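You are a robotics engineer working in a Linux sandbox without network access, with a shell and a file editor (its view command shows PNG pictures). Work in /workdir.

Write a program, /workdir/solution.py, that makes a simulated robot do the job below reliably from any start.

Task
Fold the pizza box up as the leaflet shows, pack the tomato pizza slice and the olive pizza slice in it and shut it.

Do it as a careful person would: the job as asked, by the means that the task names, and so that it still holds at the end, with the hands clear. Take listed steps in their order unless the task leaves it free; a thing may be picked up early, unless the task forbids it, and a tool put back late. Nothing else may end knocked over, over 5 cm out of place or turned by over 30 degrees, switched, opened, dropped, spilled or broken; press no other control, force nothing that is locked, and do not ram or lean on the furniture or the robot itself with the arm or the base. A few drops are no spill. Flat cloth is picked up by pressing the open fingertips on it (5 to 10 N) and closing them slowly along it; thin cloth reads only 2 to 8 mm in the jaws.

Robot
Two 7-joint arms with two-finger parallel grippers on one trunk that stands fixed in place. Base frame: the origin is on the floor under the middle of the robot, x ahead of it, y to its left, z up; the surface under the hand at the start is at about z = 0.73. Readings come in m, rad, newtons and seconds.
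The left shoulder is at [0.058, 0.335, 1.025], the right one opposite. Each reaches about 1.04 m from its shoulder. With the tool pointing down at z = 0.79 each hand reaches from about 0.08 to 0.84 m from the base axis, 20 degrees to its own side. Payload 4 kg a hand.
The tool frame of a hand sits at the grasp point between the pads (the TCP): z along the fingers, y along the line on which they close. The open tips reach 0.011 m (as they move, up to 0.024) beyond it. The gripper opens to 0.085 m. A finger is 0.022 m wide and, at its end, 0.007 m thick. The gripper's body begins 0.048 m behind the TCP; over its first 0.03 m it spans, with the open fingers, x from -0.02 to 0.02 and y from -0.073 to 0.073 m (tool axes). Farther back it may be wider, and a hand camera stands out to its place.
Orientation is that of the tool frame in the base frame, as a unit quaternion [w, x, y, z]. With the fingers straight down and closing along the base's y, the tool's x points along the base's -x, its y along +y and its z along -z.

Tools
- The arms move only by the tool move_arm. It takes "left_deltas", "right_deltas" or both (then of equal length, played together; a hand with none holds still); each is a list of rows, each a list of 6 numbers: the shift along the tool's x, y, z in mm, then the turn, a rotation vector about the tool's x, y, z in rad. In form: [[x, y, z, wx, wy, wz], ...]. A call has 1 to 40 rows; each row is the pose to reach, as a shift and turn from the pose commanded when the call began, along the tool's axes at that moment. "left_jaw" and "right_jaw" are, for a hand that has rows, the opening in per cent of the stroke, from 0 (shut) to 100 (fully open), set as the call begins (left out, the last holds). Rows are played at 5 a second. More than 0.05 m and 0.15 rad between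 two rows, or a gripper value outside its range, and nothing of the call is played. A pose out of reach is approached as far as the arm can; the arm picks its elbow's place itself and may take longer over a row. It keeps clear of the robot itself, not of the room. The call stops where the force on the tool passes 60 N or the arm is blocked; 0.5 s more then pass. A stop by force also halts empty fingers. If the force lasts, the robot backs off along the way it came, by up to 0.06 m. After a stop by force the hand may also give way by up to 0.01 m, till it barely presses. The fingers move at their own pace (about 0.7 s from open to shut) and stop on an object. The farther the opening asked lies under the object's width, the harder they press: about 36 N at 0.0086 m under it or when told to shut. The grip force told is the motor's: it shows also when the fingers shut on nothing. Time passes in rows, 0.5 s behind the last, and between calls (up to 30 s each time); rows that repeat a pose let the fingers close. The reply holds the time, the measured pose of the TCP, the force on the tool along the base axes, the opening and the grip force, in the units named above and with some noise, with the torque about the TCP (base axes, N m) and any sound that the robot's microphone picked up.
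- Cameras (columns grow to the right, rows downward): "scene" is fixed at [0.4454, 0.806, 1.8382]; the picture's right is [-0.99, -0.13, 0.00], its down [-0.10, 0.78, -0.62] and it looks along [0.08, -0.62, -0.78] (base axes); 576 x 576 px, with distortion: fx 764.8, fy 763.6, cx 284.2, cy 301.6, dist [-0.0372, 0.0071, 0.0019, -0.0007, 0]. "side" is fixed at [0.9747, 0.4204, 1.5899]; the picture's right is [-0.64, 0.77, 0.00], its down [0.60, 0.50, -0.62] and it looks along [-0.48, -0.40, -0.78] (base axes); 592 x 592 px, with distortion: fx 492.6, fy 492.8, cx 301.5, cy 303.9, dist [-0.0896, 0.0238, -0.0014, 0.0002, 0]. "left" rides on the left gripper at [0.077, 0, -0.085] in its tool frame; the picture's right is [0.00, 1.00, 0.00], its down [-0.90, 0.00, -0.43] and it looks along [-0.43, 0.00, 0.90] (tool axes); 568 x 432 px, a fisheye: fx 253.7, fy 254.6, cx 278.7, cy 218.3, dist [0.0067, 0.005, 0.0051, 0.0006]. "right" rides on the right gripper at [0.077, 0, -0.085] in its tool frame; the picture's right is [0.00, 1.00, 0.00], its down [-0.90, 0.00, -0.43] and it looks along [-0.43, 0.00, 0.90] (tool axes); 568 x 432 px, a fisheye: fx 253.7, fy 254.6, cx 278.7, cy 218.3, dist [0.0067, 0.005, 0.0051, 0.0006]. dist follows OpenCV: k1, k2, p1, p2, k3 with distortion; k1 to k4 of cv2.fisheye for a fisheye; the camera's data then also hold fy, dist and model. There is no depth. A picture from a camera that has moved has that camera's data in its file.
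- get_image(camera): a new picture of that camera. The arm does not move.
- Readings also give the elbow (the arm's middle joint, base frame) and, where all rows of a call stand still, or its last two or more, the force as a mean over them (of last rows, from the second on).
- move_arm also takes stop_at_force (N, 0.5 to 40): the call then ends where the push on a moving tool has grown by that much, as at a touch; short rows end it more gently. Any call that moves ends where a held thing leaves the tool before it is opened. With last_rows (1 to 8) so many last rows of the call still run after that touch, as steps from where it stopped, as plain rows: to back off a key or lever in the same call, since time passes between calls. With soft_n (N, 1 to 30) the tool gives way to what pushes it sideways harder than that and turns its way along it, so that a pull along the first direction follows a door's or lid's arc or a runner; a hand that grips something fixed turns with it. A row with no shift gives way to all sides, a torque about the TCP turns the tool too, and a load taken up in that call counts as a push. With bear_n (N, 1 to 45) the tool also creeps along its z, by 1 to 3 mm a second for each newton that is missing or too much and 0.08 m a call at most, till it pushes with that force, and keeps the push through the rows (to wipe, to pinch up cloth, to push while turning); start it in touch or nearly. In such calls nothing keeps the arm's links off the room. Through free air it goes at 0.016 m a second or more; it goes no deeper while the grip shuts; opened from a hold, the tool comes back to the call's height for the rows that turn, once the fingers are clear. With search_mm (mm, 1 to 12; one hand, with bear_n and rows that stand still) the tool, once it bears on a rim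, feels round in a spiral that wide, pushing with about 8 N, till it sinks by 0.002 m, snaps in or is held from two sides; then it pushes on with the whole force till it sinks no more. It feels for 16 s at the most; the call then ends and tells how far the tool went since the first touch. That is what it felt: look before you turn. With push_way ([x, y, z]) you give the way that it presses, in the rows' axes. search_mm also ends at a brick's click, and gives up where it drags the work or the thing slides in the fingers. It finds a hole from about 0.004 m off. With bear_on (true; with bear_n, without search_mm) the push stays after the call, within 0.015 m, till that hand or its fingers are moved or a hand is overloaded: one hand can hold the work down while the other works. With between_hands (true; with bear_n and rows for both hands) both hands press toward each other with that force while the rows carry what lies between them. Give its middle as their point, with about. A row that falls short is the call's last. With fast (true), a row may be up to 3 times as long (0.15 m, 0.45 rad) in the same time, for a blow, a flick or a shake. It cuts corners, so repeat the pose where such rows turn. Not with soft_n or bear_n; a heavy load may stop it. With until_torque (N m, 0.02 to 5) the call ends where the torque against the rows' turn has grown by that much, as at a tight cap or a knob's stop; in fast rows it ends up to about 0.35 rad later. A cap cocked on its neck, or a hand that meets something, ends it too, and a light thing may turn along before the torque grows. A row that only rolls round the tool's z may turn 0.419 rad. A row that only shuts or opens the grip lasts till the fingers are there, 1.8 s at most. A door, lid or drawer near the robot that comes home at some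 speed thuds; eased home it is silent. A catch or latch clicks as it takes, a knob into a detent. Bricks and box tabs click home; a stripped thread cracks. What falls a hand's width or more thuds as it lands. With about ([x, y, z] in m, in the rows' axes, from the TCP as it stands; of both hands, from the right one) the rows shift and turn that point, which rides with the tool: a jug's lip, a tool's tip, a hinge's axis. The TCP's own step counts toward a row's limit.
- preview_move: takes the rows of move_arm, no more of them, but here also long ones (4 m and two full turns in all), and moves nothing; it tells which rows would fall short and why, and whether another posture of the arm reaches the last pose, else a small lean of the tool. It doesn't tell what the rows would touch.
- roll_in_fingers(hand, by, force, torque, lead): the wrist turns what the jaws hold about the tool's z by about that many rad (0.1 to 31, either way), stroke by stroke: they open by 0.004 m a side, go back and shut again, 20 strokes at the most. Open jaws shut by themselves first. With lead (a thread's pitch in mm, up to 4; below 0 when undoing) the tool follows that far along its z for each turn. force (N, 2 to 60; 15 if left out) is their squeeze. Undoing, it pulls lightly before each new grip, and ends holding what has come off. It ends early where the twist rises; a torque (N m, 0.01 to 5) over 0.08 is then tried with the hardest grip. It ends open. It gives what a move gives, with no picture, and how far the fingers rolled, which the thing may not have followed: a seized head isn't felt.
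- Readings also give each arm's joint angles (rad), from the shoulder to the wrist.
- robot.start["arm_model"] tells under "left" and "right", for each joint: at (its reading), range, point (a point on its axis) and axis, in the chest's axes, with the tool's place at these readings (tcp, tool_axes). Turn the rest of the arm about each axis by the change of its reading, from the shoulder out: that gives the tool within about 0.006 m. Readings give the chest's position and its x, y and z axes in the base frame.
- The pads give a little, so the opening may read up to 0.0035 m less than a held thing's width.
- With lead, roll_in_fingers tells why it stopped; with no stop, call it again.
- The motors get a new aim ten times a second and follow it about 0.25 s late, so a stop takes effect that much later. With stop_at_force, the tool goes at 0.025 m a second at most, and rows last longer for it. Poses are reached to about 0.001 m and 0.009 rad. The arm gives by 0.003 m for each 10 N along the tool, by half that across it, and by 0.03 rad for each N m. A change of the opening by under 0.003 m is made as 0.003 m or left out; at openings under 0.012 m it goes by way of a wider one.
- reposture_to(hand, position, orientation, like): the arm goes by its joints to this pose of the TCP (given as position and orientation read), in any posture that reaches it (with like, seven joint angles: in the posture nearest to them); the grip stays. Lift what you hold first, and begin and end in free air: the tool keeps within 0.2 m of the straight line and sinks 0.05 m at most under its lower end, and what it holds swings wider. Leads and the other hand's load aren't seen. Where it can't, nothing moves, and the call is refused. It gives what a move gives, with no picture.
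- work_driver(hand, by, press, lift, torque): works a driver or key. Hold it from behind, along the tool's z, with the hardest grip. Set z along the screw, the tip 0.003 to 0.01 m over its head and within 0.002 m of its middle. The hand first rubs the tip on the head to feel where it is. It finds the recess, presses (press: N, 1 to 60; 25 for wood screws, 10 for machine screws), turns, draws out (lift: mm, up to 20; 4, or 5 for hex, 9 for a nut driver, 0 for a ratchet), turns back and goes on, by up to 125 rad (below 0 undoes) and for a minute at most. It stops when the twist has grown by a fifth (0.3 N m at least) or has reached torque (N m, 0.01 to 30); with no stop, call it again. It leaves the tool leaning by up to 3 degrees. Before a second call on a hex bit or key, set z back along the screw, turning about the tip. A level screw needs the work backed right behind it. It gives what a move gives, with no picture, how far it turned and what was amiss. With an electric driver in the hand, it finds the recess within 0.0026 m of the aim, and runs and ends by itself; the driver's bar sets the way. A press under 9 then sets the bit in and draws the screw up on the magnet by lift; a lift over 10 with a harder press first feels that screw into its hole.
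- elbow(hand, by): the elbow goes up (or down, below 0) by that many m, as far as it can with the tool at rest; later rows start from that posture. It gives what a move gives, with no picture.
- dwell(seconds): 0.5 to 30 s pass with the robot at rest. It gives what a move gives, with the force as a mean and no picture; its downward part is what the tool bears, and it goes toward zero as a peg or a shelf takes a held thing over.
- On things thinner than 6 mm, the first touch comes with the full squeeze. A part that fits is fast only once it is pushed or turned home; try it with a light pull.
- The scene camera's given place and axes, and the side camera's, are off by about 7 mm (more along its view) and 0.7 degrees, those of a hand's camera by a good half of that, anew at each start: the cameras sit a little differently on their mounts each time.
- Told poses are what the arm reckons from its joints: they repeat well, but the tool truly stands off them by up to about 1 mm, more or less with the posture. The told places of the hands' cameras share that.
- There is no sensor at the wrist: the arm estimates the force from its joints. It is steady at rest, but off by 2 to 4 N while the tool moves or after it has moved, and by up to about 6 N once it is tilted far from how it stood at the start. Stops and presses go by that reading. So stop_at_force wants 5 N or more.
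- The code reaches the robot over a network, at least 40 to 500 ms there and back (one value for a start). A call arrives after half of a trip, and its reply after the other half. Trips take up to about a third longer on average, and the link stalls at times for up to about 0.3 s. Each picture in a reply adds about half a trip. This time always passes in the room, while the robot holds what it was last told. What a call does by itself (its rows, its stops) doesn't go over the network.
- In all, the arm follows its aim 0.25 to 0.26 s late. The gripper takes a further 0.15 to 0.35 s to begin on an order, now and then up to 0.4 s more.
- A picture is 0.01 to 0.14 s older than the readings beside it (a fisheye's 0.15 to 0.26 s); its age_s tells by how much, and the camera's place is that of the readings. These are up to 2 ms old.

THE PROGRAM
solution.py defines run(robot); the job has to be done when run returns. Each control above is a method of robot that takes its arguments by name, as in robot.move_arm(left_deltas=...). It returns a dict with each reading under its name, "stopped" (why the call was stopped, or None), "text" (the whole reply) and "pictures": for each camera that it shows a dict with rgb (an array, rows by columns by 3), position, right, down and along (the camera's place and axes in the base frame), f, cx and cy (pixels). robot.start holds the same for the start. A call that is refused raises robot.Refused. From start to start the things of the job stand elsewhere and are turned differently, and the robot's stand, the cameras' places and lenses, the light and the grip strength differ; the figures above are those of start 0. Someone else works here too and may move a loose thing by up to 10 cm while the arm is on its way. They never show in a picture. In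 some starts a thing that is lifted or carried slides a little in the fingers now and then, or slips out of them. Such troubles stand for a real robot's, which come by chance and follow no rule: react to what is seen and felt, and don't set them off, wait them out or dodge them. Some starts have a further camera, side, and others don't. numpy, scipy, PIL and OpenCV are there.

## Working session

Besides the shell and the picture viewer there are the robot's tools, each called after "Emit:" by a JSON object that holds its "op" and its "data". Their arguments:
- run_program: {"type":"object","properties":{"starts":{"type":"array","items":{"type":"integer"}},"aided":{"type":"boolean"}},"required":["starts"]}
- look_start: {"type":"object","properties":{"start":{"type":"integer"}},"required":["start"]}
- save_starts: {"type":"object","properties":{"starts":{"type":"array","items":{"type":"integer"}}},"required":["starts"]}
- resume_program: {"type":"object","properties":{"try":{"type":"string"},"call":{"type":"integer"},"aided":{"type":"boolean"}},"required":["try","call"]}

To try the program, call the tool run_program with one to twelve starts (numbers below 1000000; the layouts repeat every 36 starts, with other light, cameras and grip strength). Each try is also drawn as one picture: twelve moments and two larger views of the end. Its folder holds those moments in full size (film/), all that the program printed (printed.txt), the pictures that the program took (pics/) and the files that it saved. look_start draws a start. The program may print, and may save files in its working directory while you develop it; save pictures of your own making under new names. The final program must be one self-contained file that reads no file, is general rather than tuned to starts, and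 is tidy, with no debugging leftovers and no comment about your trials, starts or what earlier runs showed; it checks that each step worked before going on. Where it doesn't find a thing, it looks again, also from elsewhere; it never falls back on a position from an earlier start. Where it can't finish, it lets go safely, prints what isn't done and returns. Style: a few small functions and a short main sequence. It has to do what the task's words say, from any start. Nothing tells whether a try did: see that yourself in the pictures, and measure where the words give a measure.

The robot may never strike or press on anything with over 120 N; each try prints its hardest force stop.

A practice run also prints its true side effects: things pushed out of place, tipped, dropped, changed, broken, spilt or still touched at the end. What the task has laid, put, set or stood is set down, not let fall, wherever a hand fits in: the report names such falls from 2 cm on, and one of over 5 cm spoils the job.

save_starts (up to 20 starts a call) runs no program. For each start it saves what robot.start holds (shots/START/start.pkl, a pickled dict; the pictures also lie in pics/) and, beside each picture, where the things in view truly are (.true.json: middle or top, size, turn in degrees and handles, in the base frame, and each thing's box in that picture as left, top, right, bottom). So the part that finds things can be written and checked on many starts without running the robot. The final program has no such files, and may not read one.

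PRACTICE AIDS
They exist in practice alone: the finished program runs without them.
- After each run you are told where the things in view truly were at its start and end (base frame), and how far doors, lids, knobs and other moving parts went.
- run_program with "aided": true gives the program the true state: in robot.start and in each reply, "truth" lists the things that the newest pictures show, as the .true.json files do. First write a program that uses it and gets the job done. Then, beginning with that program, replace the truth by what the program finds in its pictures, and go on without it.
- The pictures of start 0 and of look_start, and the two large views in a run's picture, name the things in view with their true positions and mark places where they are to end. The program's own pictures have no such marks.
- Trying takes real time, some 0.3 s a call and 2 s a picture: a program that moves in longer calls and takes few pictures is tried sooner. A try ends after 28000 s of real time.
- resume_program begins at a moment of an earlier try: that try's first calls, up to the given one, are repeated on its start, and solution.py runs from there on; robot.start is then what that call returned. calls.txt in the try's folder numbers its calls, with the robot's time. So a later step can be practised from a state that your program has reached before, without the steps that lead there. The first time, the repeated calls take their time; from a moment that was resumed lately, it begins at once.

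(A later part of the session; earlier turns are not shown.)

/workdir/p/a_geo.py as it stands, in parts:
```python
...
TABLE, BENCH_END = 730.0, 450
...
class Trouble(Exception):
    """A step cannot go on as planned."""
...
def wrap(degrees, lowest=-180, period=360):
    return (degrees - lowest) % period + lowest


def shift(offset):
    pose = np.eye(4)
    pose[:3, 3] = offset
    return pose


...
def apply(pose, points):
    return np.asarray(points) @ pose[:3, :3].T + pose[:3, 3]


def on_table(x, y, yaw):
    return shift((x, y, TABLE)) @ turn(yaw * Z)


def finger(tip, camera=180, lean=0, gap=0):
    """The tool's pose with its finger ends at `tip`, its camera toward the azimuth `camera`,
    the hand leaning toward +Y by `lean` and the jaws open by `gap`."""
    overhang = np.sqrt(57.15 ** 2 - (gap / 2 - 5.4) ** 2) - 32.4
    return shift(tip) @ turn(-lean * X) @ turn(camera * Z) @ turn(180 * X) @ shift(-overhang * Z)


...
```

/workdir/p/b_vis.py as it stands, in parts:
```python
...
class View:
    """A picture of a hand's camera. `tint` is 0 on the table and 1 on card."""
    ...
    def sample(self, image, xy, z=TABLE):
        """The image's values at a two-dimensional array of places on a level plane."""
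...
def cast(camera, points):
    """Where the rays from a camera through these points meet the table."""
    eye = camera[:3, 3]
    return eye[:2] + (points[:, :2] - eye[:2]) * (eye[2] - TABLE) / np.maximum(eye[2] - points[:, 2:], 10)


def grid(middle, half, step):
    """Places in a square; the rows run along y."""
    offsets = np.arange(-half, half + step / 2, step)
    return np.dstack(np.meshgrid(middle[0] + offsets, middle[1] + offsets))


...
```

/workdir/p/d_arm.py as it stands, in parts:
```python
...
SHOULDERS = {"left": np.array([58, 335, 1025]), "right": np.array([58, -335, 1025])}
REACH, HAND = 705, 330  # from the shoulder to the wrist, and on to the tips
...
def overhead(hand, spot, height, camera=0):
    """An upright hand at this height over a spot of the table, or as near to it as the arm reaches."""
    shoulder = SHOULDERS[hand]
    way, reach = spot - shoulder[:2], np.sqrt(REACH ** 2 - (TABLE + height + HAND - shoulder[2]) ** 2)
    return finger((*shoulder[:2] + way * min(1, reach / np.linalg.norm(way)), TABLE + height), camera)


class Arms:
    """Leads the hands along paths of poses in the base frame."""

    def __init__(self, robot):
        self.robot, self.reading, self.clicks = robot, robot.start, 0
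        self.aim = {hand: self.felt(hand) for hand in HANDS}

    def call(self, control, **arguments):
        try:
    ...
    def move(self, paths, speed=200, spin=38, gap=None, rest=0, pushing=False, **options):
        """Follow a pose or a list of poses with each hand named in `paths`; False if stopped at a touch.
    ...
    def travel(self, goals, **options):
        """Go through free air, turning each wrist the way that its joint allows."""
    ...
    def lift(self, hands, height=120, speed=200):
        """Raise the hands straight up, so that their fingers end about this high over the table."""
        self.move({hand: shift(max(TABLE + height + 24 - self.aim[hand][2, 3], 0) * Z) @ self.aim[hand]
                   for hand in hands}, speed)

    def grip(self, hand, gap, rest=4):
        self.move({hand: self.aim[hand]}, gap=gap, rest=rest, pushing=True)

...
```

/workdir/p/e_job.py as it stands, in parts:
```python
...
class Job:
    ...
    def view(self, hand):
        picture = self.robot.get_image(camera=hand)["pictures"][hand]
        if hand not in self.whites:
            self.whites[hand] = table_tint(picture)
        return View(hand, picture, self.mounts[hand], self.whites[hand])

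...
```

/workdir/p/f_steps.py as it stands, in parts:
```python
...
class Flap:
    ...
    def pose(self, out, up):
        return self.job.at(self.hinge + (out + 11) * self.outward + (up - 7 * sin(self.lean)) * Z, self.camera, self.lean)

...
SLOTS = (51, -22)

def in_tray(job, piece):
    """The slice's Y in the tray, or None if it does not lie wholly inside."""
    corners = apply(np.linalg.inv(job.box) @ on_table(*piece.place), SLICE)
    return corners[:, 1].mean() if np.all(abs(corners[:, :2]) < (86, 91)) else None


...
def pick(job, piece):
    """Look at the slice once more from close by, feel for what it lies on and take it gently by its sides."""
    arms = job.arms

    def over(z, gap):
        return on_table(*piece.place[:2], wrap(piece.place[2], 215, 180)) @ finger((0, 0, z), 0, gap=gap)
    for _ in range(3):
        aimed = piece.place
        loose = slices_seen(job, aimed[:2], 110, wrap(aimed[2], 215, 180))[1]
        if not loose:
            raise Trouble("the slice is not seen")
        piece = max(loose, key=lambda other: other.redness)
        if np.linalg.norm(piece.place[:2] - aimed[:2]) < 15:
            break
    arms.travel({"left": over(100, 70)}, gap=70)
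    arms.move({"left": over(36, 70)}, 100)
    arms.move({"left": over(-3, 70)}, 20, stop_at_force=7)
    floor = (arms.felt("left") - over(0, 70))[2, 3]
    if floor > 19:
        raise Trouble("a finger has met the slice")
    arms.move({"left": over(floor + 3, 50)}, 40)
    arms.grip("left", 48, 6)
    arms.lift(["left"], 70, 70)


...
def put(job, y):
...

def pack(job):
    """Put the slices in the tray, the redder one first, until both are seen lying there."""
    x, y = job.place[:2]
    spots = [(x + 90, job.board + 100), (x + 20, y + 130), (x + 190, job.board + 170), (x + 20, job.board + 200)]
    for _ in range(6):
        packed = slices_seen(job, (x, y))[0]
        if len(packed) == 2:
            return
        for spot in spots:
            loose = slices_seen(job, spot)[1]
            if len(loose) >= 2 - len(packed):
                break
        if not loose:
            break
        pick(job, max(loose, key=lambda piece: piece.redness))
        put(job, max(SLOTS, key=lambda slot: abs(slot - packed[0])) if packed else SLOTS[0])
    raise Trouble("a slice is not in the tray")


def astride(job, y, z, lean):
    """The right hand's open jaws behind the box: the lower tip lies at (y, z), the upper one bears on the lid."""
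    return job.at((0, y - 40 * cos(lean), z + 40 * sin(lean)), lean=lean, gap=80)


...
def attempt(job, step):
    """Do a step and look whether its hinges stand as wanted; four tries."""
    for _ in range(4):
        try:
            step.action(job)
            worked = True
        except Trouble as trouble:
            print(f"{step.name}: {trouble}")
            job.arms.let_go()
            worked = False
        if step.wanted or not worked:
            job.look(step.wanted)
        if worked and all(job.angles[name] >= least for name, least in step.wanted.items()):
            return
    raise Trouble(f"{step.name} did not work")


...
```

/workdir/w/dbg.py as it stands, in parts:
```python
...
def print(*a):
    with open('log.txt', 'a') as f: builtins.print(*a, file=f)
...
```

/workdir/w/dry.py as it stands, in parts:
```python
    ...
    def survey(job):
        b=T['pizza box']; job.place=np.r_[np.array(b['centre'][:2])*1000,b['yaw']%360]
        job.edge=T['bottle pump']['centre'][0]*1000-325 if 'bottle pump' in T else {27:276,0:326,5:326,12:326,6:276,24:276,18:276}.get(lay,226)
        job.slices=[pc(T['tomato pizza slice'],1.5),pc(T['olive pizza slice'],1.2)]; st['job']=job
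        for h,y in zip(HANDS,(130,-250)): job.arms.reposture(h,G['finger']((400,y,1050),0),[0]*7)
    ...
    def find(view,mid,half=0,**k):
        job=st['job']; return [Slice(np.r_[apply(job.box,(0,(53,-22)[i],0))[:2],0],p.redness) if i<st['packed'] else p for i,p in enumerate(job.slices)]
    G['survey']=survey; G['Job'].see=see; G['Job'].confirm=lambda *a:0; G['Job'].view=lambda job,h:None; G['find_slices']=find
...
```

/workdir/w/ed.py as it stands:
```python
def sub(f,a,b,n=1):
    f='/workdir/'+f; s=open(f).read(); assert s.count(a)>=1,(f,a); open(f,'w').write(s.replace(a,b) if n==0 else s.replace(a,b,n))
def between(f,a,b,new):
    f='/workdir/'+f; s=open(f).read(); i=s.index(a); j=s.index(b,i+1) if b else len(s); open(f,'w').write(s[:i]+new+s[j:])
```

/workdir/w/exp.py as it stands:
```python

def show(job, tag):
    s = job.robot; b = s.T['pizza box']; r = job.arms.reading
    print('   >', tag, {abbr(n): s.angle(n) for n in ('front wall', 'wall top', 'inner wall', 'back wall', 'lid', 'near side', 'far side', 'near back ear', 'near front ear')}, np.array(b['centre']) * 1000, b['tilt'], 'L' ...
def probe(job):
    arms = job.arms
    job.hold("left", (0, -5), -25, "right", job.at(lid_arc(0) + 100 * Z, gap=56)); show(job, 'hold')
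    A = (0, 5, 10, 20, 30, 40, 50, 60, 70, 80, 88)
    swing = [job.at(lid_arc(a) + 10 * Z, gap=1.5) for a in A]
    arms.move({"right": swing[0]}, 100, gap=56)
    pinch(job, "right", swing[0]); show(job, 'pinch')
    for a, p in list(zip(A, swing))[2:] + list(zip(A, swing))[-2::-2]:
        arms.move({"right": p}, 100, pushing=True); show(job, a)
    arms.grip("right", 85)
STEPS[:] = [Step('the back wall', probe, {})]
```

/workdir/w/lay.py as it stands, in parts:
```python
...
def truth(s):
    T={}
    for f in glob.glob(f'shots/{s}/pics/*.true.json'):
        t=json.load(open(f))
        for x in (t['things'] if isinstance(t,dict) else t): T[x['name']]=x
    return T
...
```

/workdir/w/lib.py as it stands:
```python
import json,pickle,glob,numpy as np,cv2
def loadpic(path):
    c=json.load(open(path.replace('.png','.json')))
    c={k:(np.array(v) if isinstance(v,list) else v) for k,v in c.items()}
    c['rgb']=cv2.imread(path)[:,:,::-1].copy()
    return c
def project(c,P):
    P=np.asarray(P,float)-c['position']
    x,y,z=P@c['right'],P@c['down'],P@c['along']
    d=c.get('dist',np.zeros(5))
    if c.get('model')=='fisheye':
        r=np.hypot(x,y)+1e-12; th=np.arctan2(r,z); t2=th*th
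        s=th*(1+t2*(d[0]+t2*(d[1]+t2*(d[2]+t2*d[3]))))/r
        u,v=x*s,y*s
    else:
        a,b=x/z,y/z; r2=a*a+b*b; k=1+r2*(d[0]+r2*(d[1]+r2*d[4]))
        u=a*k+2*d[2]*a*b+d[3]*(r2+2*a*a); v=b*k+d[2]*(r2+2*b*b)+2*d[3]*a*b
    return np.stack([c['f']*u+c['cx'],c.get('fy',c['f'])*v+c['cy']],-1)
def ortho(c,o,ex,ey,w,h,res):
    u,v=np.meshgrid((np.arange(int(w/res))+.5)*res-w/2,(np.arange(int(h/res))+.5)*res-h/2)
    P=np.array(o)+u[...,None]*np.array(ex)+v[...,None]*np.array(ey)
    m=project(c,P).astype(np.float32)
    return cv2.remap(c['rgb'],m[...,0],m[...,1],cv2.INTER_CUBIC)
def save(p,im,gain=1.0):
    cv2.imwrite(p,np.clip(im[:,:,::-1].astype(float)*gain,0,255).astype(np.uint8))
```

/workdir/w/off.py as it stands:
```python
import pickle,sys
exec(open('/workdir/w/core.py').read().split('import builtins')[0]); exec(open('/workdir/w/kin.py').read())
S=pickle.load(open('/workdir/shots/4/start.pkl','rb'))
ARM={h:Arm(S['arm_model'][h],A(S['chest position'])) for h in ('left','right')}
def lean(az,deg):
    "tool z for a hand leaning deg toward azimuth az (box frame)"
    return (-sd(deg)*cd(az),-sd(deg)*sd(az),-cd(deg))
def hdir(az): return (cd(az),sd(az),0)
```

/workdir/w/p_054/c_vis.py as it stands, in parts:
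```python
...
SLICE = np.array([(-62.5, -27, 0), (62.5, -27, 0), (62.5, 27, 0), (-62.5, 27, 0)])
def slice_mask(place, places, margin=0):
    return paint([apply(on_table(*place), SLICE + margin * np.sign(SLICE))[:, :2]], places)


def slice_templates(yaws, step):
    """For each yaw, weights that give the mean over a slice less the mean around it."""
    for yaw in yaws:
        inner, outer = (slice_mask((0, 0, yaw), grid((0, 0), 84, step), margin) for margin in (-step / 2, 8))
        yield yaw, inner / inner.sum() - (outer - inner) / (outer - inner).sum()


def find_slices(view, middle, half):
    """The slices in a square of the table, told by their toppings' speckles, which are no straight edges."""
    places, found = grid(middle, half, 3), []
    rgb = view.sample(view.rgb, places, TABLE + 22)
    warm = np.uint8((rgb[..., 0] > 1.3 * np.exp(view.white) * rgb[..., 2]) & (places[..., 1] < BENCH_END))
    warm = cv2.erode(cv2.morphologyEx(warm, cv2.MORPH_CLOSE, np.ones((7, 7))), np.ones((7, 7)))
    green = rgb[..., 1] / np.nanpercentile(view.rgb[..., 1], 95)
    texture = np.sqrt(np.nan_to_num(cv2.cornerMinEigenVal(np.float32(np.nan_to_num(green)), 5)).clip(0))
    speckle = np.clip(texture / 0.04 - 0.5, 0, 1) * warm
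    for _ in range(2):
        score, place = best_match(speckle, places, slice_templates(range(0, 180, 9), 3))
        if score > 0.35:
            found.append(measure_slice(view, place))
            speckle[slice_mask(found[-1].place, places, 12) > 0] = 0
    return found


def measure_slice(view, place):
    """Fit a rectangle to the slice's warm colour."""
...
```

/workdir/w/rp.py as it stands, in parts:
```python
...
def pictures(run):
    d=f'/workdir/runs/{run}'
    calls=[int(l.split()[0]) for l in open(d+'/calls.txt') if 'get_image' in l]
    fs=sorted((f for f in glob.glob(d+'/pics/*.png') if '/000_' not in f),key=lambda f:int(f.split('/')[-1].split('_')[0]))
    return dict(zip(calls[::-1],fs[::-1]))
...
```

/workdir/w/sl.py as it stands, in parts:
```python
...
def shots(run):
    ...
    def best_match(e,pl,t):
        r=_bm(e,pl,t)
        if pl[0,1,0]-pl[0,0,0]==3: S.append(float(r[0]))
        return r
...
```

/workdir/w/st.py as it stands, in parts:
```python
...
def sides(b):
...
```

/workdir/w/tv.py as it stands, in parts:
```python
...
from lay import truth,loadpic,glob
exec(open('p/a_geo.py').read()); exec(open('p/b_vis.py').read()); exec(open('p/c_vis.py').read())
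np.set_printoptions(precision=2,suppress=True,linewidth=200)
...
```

```bash
cd /workdir; grep -h edge runs/058_start*/log.txt | cut -c1-40; python3 - <<'E'
import sys; sys.path.insert(0,'w')
from ed import *
sub('p/d_arm.py','''class Arms:''','''def raised(hand, pose, height):
    """The pose with the fingers about this high over the table, and drawn in if the arm is stretched."""
    arm, up = apply(pose, (24 - HAND) * Z) - SHOULDERS[hand], max(TABLE + height + 24 - pose[2, 3], 0)
    level = np.sqrt(max(np.linalg.norm(arm) - 3, REACH) ** 2 - (arm[2] + up) ** 2)
    return shift((*min(level / np.linalg.norm(arm[:2]) - 1, 0) * arm[:2], up)) @ pose


class Arms:''')
between('p/d_arm.py','        """Raise the hands straight up','    def grip(','''        self.move({hand: raised(hand, self.aim[hand], height) for hand in hands}, speed)

''')
between('p/c_vis.py','    places, found = grid(middle, half, 3), []','    rgb = view.sample','''    places, found = grid(middle, half + 80, 3), []
''')
sub('p/c_vis.py','''    for _ in range(2):
        score, place = best_match(speckle, places, slice_templates(range(0, 180, 9), 3))
        if score > 0.35:
            found.append(measure_slice(view, place))
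            speckle[slice_mask(found[-1].place, places, 12) > 0] = 0
    return found
''','''    for _ in range(4):
        score, place = best_match(speckle, places, slice_templates(range(0, 180, 9), 3))
        if score < 0.35 or len(found) == 2:
            break
        if np.all(abs(place[:2] - middle) < half):
            found.append(measure_slice(view, place))
            place = found[-1].place
        speckle[slice_mask(place, places, 12) > 0] = 0
    return found
''')
f='p/f_steps.py'
between(f,'def in_tray(','    arms.travel({"left": over(100, 70)}','''def corners_in_box(job, piece):
    return apply(np.linalg.inv(job.box) @ on_table(*piece.place), SLICE)[:, :2]


def in_tray(job, piece):
    return np.all(abs(corners_in_box(job, piece)) < (87, 92))


def slices_seen(job, spot, half, height=190, yaw=0):
    """The slices within `half` of a spot of the table, seen from above by the left hand."""
    job.arms.lift(["left"], 100)
    job.arms.travel({"left": overhead("left", apply(on_table(*spot, yaw), -55 * X)[:2], height, yaw)}, gap=0)
    return find_slices(job.view("left"), spot, half)


def next_slice(job, count):
    """The reddest of the `count` slices outside the tray, looked for on the board and around it."""
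    x, y = job.place[:2]
    best = []
    for spot in (np.mean([piece.place[:2] for piece in job.slices], axis=0), (x + 20, y + 130),
                 (x + 190, job.board + 170), (x + 20, job.board + 220), (x + 150, y)):
        best = max(best, [piece for piece in slices_seen(job, spot, 170) if not in_tray(job, piece)], key=len)
        if len(best) >= count:
            break
    if not best:
        raise Trouble("no slice is seen outside the tray")
    return max(best, key=lambda piece: piece.redness)


def pick(job, piece):
    """Look at the slice once more from close by, feel for what it lies on and take it gently by its sides."""
    arms = job.arms

    def over(z, gap):
        return on_table(*piece.place[:2], wrap(piece.place[2], 215, 180)) @ finger((0, 0, z), 0, gap=gap)
    for _ in range(3):
        aimed = piece
        seen = slices_seen(job, aimed.place[:2], 130, 110, wrap(aimed.place[2], 215, 180))
        if not seen:
            raise Trouble("the slice is not seen")
        piece = min(seen, key=lambda other: abs(other.redness - aimed.redness))
        if np.linalg.norm((piece.place - aimed.place)[:2]) < 15:
            break
''')
between(f,'def pack(job)','def astride(','''def pack(job):
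    """Put the slices in the tray until both are seen lying there; one that blocks both slots is laid anew."""
    for _ in range(7):
        packed = [piece for piece in slices_seen(job, job.place[:2], 75) if in_tray(job, piece)]
        if len(packed) == 2:
            return
        taken = np.ravel([corners_in_box(job, piece)[:, 1] for piece in packed])
        free = [slot for slot in SLOTS if np.all(taken < slot - 34) or np.all(taken > slot + 34)]
        pick(job, next_slice(job, 2 - len(packed)) if free else packed[0])
        put(job, (free or SLOTS)[0])
    raise Trouble("a slice is not in the tray")


''')
E
cat w/sl.py
```

```text
-  edge 326.0 board 137.6753932504784 {'
-  edge 326.0 board -31.66563592439484 {
-  edge 226.0 board 35.350571977730084 {
-  edge 178.0 board 143.18236302314136 {
-  edge 224.0 board -30.965332668912325 
-  edge 276.0 board 182.0 {'left': array
-  edge 276.0 board 95.56623603966901 {'
-  edge 224.0 board -4.181557681309194 {
"""sl.py runs...: replay the slice pictures of the packing step"""
import sys,re; sys.path.insert(0,'/workdir/w')
from rp import *
def shots(run):
    P=pictures(run); T={}; on=False; n=0; st=None
    for l in open(f'/workdir/runs/{run}/log.txt'):
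        for k,v in re.findall(r'(tomato|olive|box)\[([^\]]*)\]',l): T[k]=np.array(eval(v),float)
        if l.startswith('#STEP'):
            on='packing' in l
            if on: st=pickle.load(open(f'/workdir/runs/{run}/state_%s.pkl'%re.search(r'call (\d+)',l)[1],'rb'))
        m=re.match(r'[ !](\d+) t',l)
        if m: n=int(m[1])
        if on and l.startswith('-  slices'):
            yield n+1,View('left',loadpic(P[n+1]),st['mounts']['left'],st['whites']['left']),dict(T),st
def surveys(run):
    P=pictures(run); T={}
    for l in open(f'/workdir/runs/{run}/log.txt'):
        for k,v in re.findall(r'(tomato|olive|box)\[([^\]]*)\]',l): T[k]=np.array(eval(v),float)
        if l.startswith('#STEP'): break
    st=pickle.load(open(f'/workdir/runs/{run}/state_9.pkl','rb'))
    for n in (4,8): yield n,View('left',loadpic(P[n]),st['mounts']['left'],st['whites']['left']),T,st
if __name__=='__main__':
    _bm=best_match; S=[]; TR=[]; FA=[]; quiet='q' in sys.argv
    def best_match(e,pl,t):
        r=_bm(e,pl,t)
        if pl[0,1,0]-pl[0,0,0]==3: S.append(float(r[0]))
        return r
    import rp; rp.best_match=best_match
    for run in [a for a in sys.argv[1:] if a!='q']:
        for n,v,T,st in [*(surveys(run) if glob.glob(f'/workdir/runs/{run}/state_9.pkl') else []),*shots(run)]:
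            S.clear(); c=v.camera; mid=cast(c,(c[:3,3]+c[:3,2]*50)[None])[0]
            f=find_slices(v,mid,230) if n>9 else find_slices(v,(480,100),360); o=[]; odd=False
            for p,s in zip(f,S):
                k=min(('tomato','olive'),key=lambda k:np.linalg.norm(T[k][:2]-p.place[:2])); e=p.place[:2]-T[k][:2]
                o.append(f"{k[0]} e{e.round().astype(int).tolist()} {wrap(p.place[2]-T[k][3],-90,180):.0f}d s{s:.2f} r{p.redness:.2f}")
                (TR if np.linalg.norm(e)<30 else FA).append(round(s,2)); odd|=abs(e).max()>3.5 or s<0.5
            FA+=[round(s,2) for s in S[len(f):]]; odd|=any(s>0.12 for s in S[len(f):]) or n<10 and len(f)<2
            if odd or not quiet: print(run.replace('_start','_'),n,'h%.0f'%(c[2,3]-730),o,np.round(S[len(f):],2).tolist())
    print(len(TR),'true',sorted(TR)[:8],np.median(TR),'false',sorted(FA)[-8:])
```

```bash
cd /workdir; cat > w/x.py <<'E'
import sys; sys.path.insert(0,'/workdir/w')
from sl import *
out=[]
for run in ('058_start114','058_start108'):
    P=pictures(run); st=pickle.load(open(f'/workdir/runs/{run}/state_9.pkl','rb'))
    v=View('right',loadpic(P[9]),st['mounts']['right'],st['whites']['right']); pl=grid((450,-250),400,2)
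    im=np.nan_to_num(v.sample(v.rgb,pl)); im=np.ascontiguousarray(np.clip(im*220/np.percentile(im,97),0,255).astype(np.uint8)[::-1,:,::-1])
    x=int((st['edge']-50)/2); cv2.line(im,(x,0),(x,60),(0,0,255),1); out.append(im)
cv2.imwrite('w/a.png',np.hstack(out))
E
python3 w/x.py; sed -i 's/f=find_slices(v,mid,230)/f=find_slices(v,mid,170)/' w/sl.py; python3 - <<'E'
import sys; sys.path.insert(0,'/workdir/w')
from sl import *
for run in ('058_start138','055_start55'):
  for n,v,T,st in shots(run):
    if n>336 and '138' in run: break
    c=v.camera; mid=cast(c,(c[:3,3]+c[:3,2]*50)[None])[0]
    g=lambda f:[(p.place.round().astype(int).tolist(),round(float(p.redness),2)) for p in f]
    print(n,'tray',g(find_slices(v,st['place'][:2],75)),'wide',g(find_slices(v,mid,170)))
E
```

```text
269 tray [] wide []
272 tray [] wide [([447, 183, 126], 1.19), ([520, 230, 121], 1.5)]
275 tray [] wide [([445, 182, 126], 1.18), ([517, 229, 121], 1.45)]
288 tray [([391, -92, 0], 1.52)] wide [([393, -91, -1], 1.51)]
291 tray [([398, -84, -1], 1.53)] wide [([446, 182, 126], 1.19)]
294 tray [] wide [([445, 182, 126], 1.22)]
308 tray [([392, -93, -1], 1.52)] wide [([450, 149, 135], 1.42), ([395, -93, -3], 1.51)]
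311 tray [([394, -86, -1], 1.53)] wide [([421, 107, 147], 1.28)]
314 tray [([391, -90, -3], 1.53)] wide [([422, 105, 151], 1.21)]
317 tray [([397, -83, -1], 1.5)] wide [([423, 109, 143], 1.28)]
320 tray [([391, -83, -1], 1.53)] wide []
323 tray [([395, -88, 179], 1.54)] wide [([421, 106, 151], 1.22)]
312 tray [] wide []
315 tray [] wide [([413, 96, 133], 1.26)]
318 tray [] wide [([411, 96, 133], 1.19), ([479, 150, 128], 1.49)]
331 tray [([311, -191, 0], 1.55)] wide [([311, -191, -1], 1.54)]
334 tray [([315, -184, 0], 1.55)] wide [([413, 97, 132], 1.26)]
337 tray [] wide [([412, 97, 132], 1.23)]
350 tray [([311, -191, -1], 1.54), ([313, -117, 0], 1.22)] wide [([311, -191, -1], 1.54), ([313, -118, 0], 1.22)]
```

View /workdir/w/a.png

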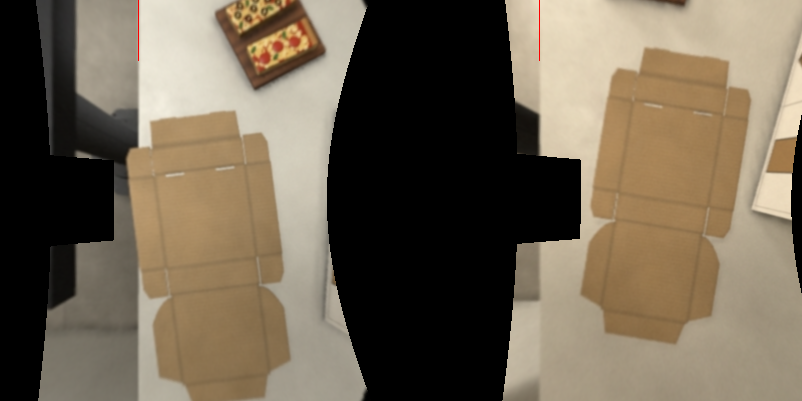

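```bash
cd /workdir; sed -i 's/{27:276,0:326,5:326,12:326,6:276,24:276,18:276}/{27:276,0:326,5:326,12:326,6:326,24:226,18:326,30:276}/' w/dry.py; sed -i "s/(53,-22)\[i\]/(51,-22)[i]/; s/job=st\['job'\]; return \[Slice(\(.*\)for i,p in enumerate(job.slices)\]/job=st['job']; return [q for q in [Slice(\1for i,p in enumerate(job.slices)] if abs(q.place[:2]-mid).max()<half]/" w/dry.py; python3 w/dry.py 6 2>&1 | tail -20; python3 - <<'E'
import sys; sys.path.insert(0,'/workdir/w')
from lay import truth
for l in range(36):
    T=truth(l); g=lambda n:T.get(n,{}).get('centre',[0,0])
    print(l,'box',[round(1000*x) for x in g('pizza box')[:2]],round(T['pizza box']['yaw']),'board',[round(1000*x) for x in g('serving board')[:2]],'edge',round(g('bottle pump')[0]*1000-325) if 'bottle pump' in T else '?','leaf',round(g('pizza box leaflet')[0]*1000),end=' | ' if l%2==0 else '\n')
E
```

```text
layout 6 calls 256 t 599 edge 326 board -31 [ 441. -166.  180.]
    look.lift {'gap': 35.13, 'miss': 42.3, 'lim': 0.02, 'ymin': -0.72, 'xmax': 0.68}
    lock_front.call {'gap': 10.88, 'miss': 74.19, 'lim': 0.02, 'ymin': -0.46, 'xmax': 0.66}
0 box [588, -156] 171 board [548, 232] edge ? leaf 0 | 1 box [456, -75] 167 board [526, 261] edge 276 leaf 0
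2 box [490, -229] -175 board [508, 179] edge ? leaf 739 | 3 box [426, 0] -153 board [0, 0] edge 226 leaf 0
4 box [367, -83] 180 board [355, 270] edge 176 leaf 732 | 5 box [574, -226] 163 board [471, 149] edge ? leaf 0
6 box [460, -281] -173 board [588, 81] edge ? leaf 0 | 7 box [388, -208] -180 board [362, 200] edge 176 leaf 662
8 box [452, -217] -171 board [513, 187] edge ? leaf 0 | 9 box [397, -149] 167 board [464, 181] edge 226 leaf 738
10 box [345, -12] -175 board [0, 0] edge 226 leaf 761 | 11 box [522, -71] -178 board [596, 238] edge 326 leaf 0
12 box [569, -233] -162 board [566, 135] edge ? leaf 0 | 13 box [372, -153] -157 board [452, 265] edge 226 leaf 709
14 box [410, -141] -160 board [456, 133] edge ? leaf 722 | 15 box [495, -100] 147 board [423, 230] edge ? leaf 0
16 box [449, -179] 156 board [414, 256] edge ? leaf 746 | 17 box [572, -18] -153 board [587, 310] edge 326 leaf 0
18 box [484, -226] 178 board [583, 136] edge ? leaf 0 | 19 box [417, -125] 165 board [445, 122] edge 176 leaf 692
20 box [457, -154] 170 board [466, 203] edge 226 leaf 797 | 21 box [476, -280] 179 board [589, 130] edge 326 leaf 0
22 box [333, -35] 179 board [349, 254] edge 176 leaf 681 | 23 box [405, -162] 168 board [493, 203] edge ? leaf 0
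24 box [458, -316] -165 board [514, 73] edge ? leaf 0 | 25 box [386, -205] -164 board [359, 147] edge 176 leaf 702
26 box [379, -247] -174 board [394, 200] edge 226 leaf 745 | 27 box [493, -160] 39 board [411, 273] edge ? leaf 0
28 box [401, -299] -173 board [437, 73] edge ? leaf 724 | 29 box [467, -44] -152 board [472, 301] edge 276 leaf 0
30 box [436, -100] 164 board [482, 207] edge 276 leaf 780 | 31 box [398, -76] 176 board [341, 241] edge 176 leaf 0
32 box [389, -164] -147 board [436, 222] edge 226 leaf 801 | 33 box [503, -197] 161 board [489, 207] edge ? leaf 803
34 box [387, -286] 178 board [403, 111] edge ? leaf 732 | 35 box [390, -193] 162 board [458, 195] edge 226 leaf 685
```

```bash
cd /workdir; python3 w/dry.py q 0 30; python3 w/mk.py
```

```text
layout 0 calls 256 t 603 edge 326 board 137 [441 -10 180]
layout 30 calls 262 t 612 edge 276 board 96 [391. -39. 180.]
```

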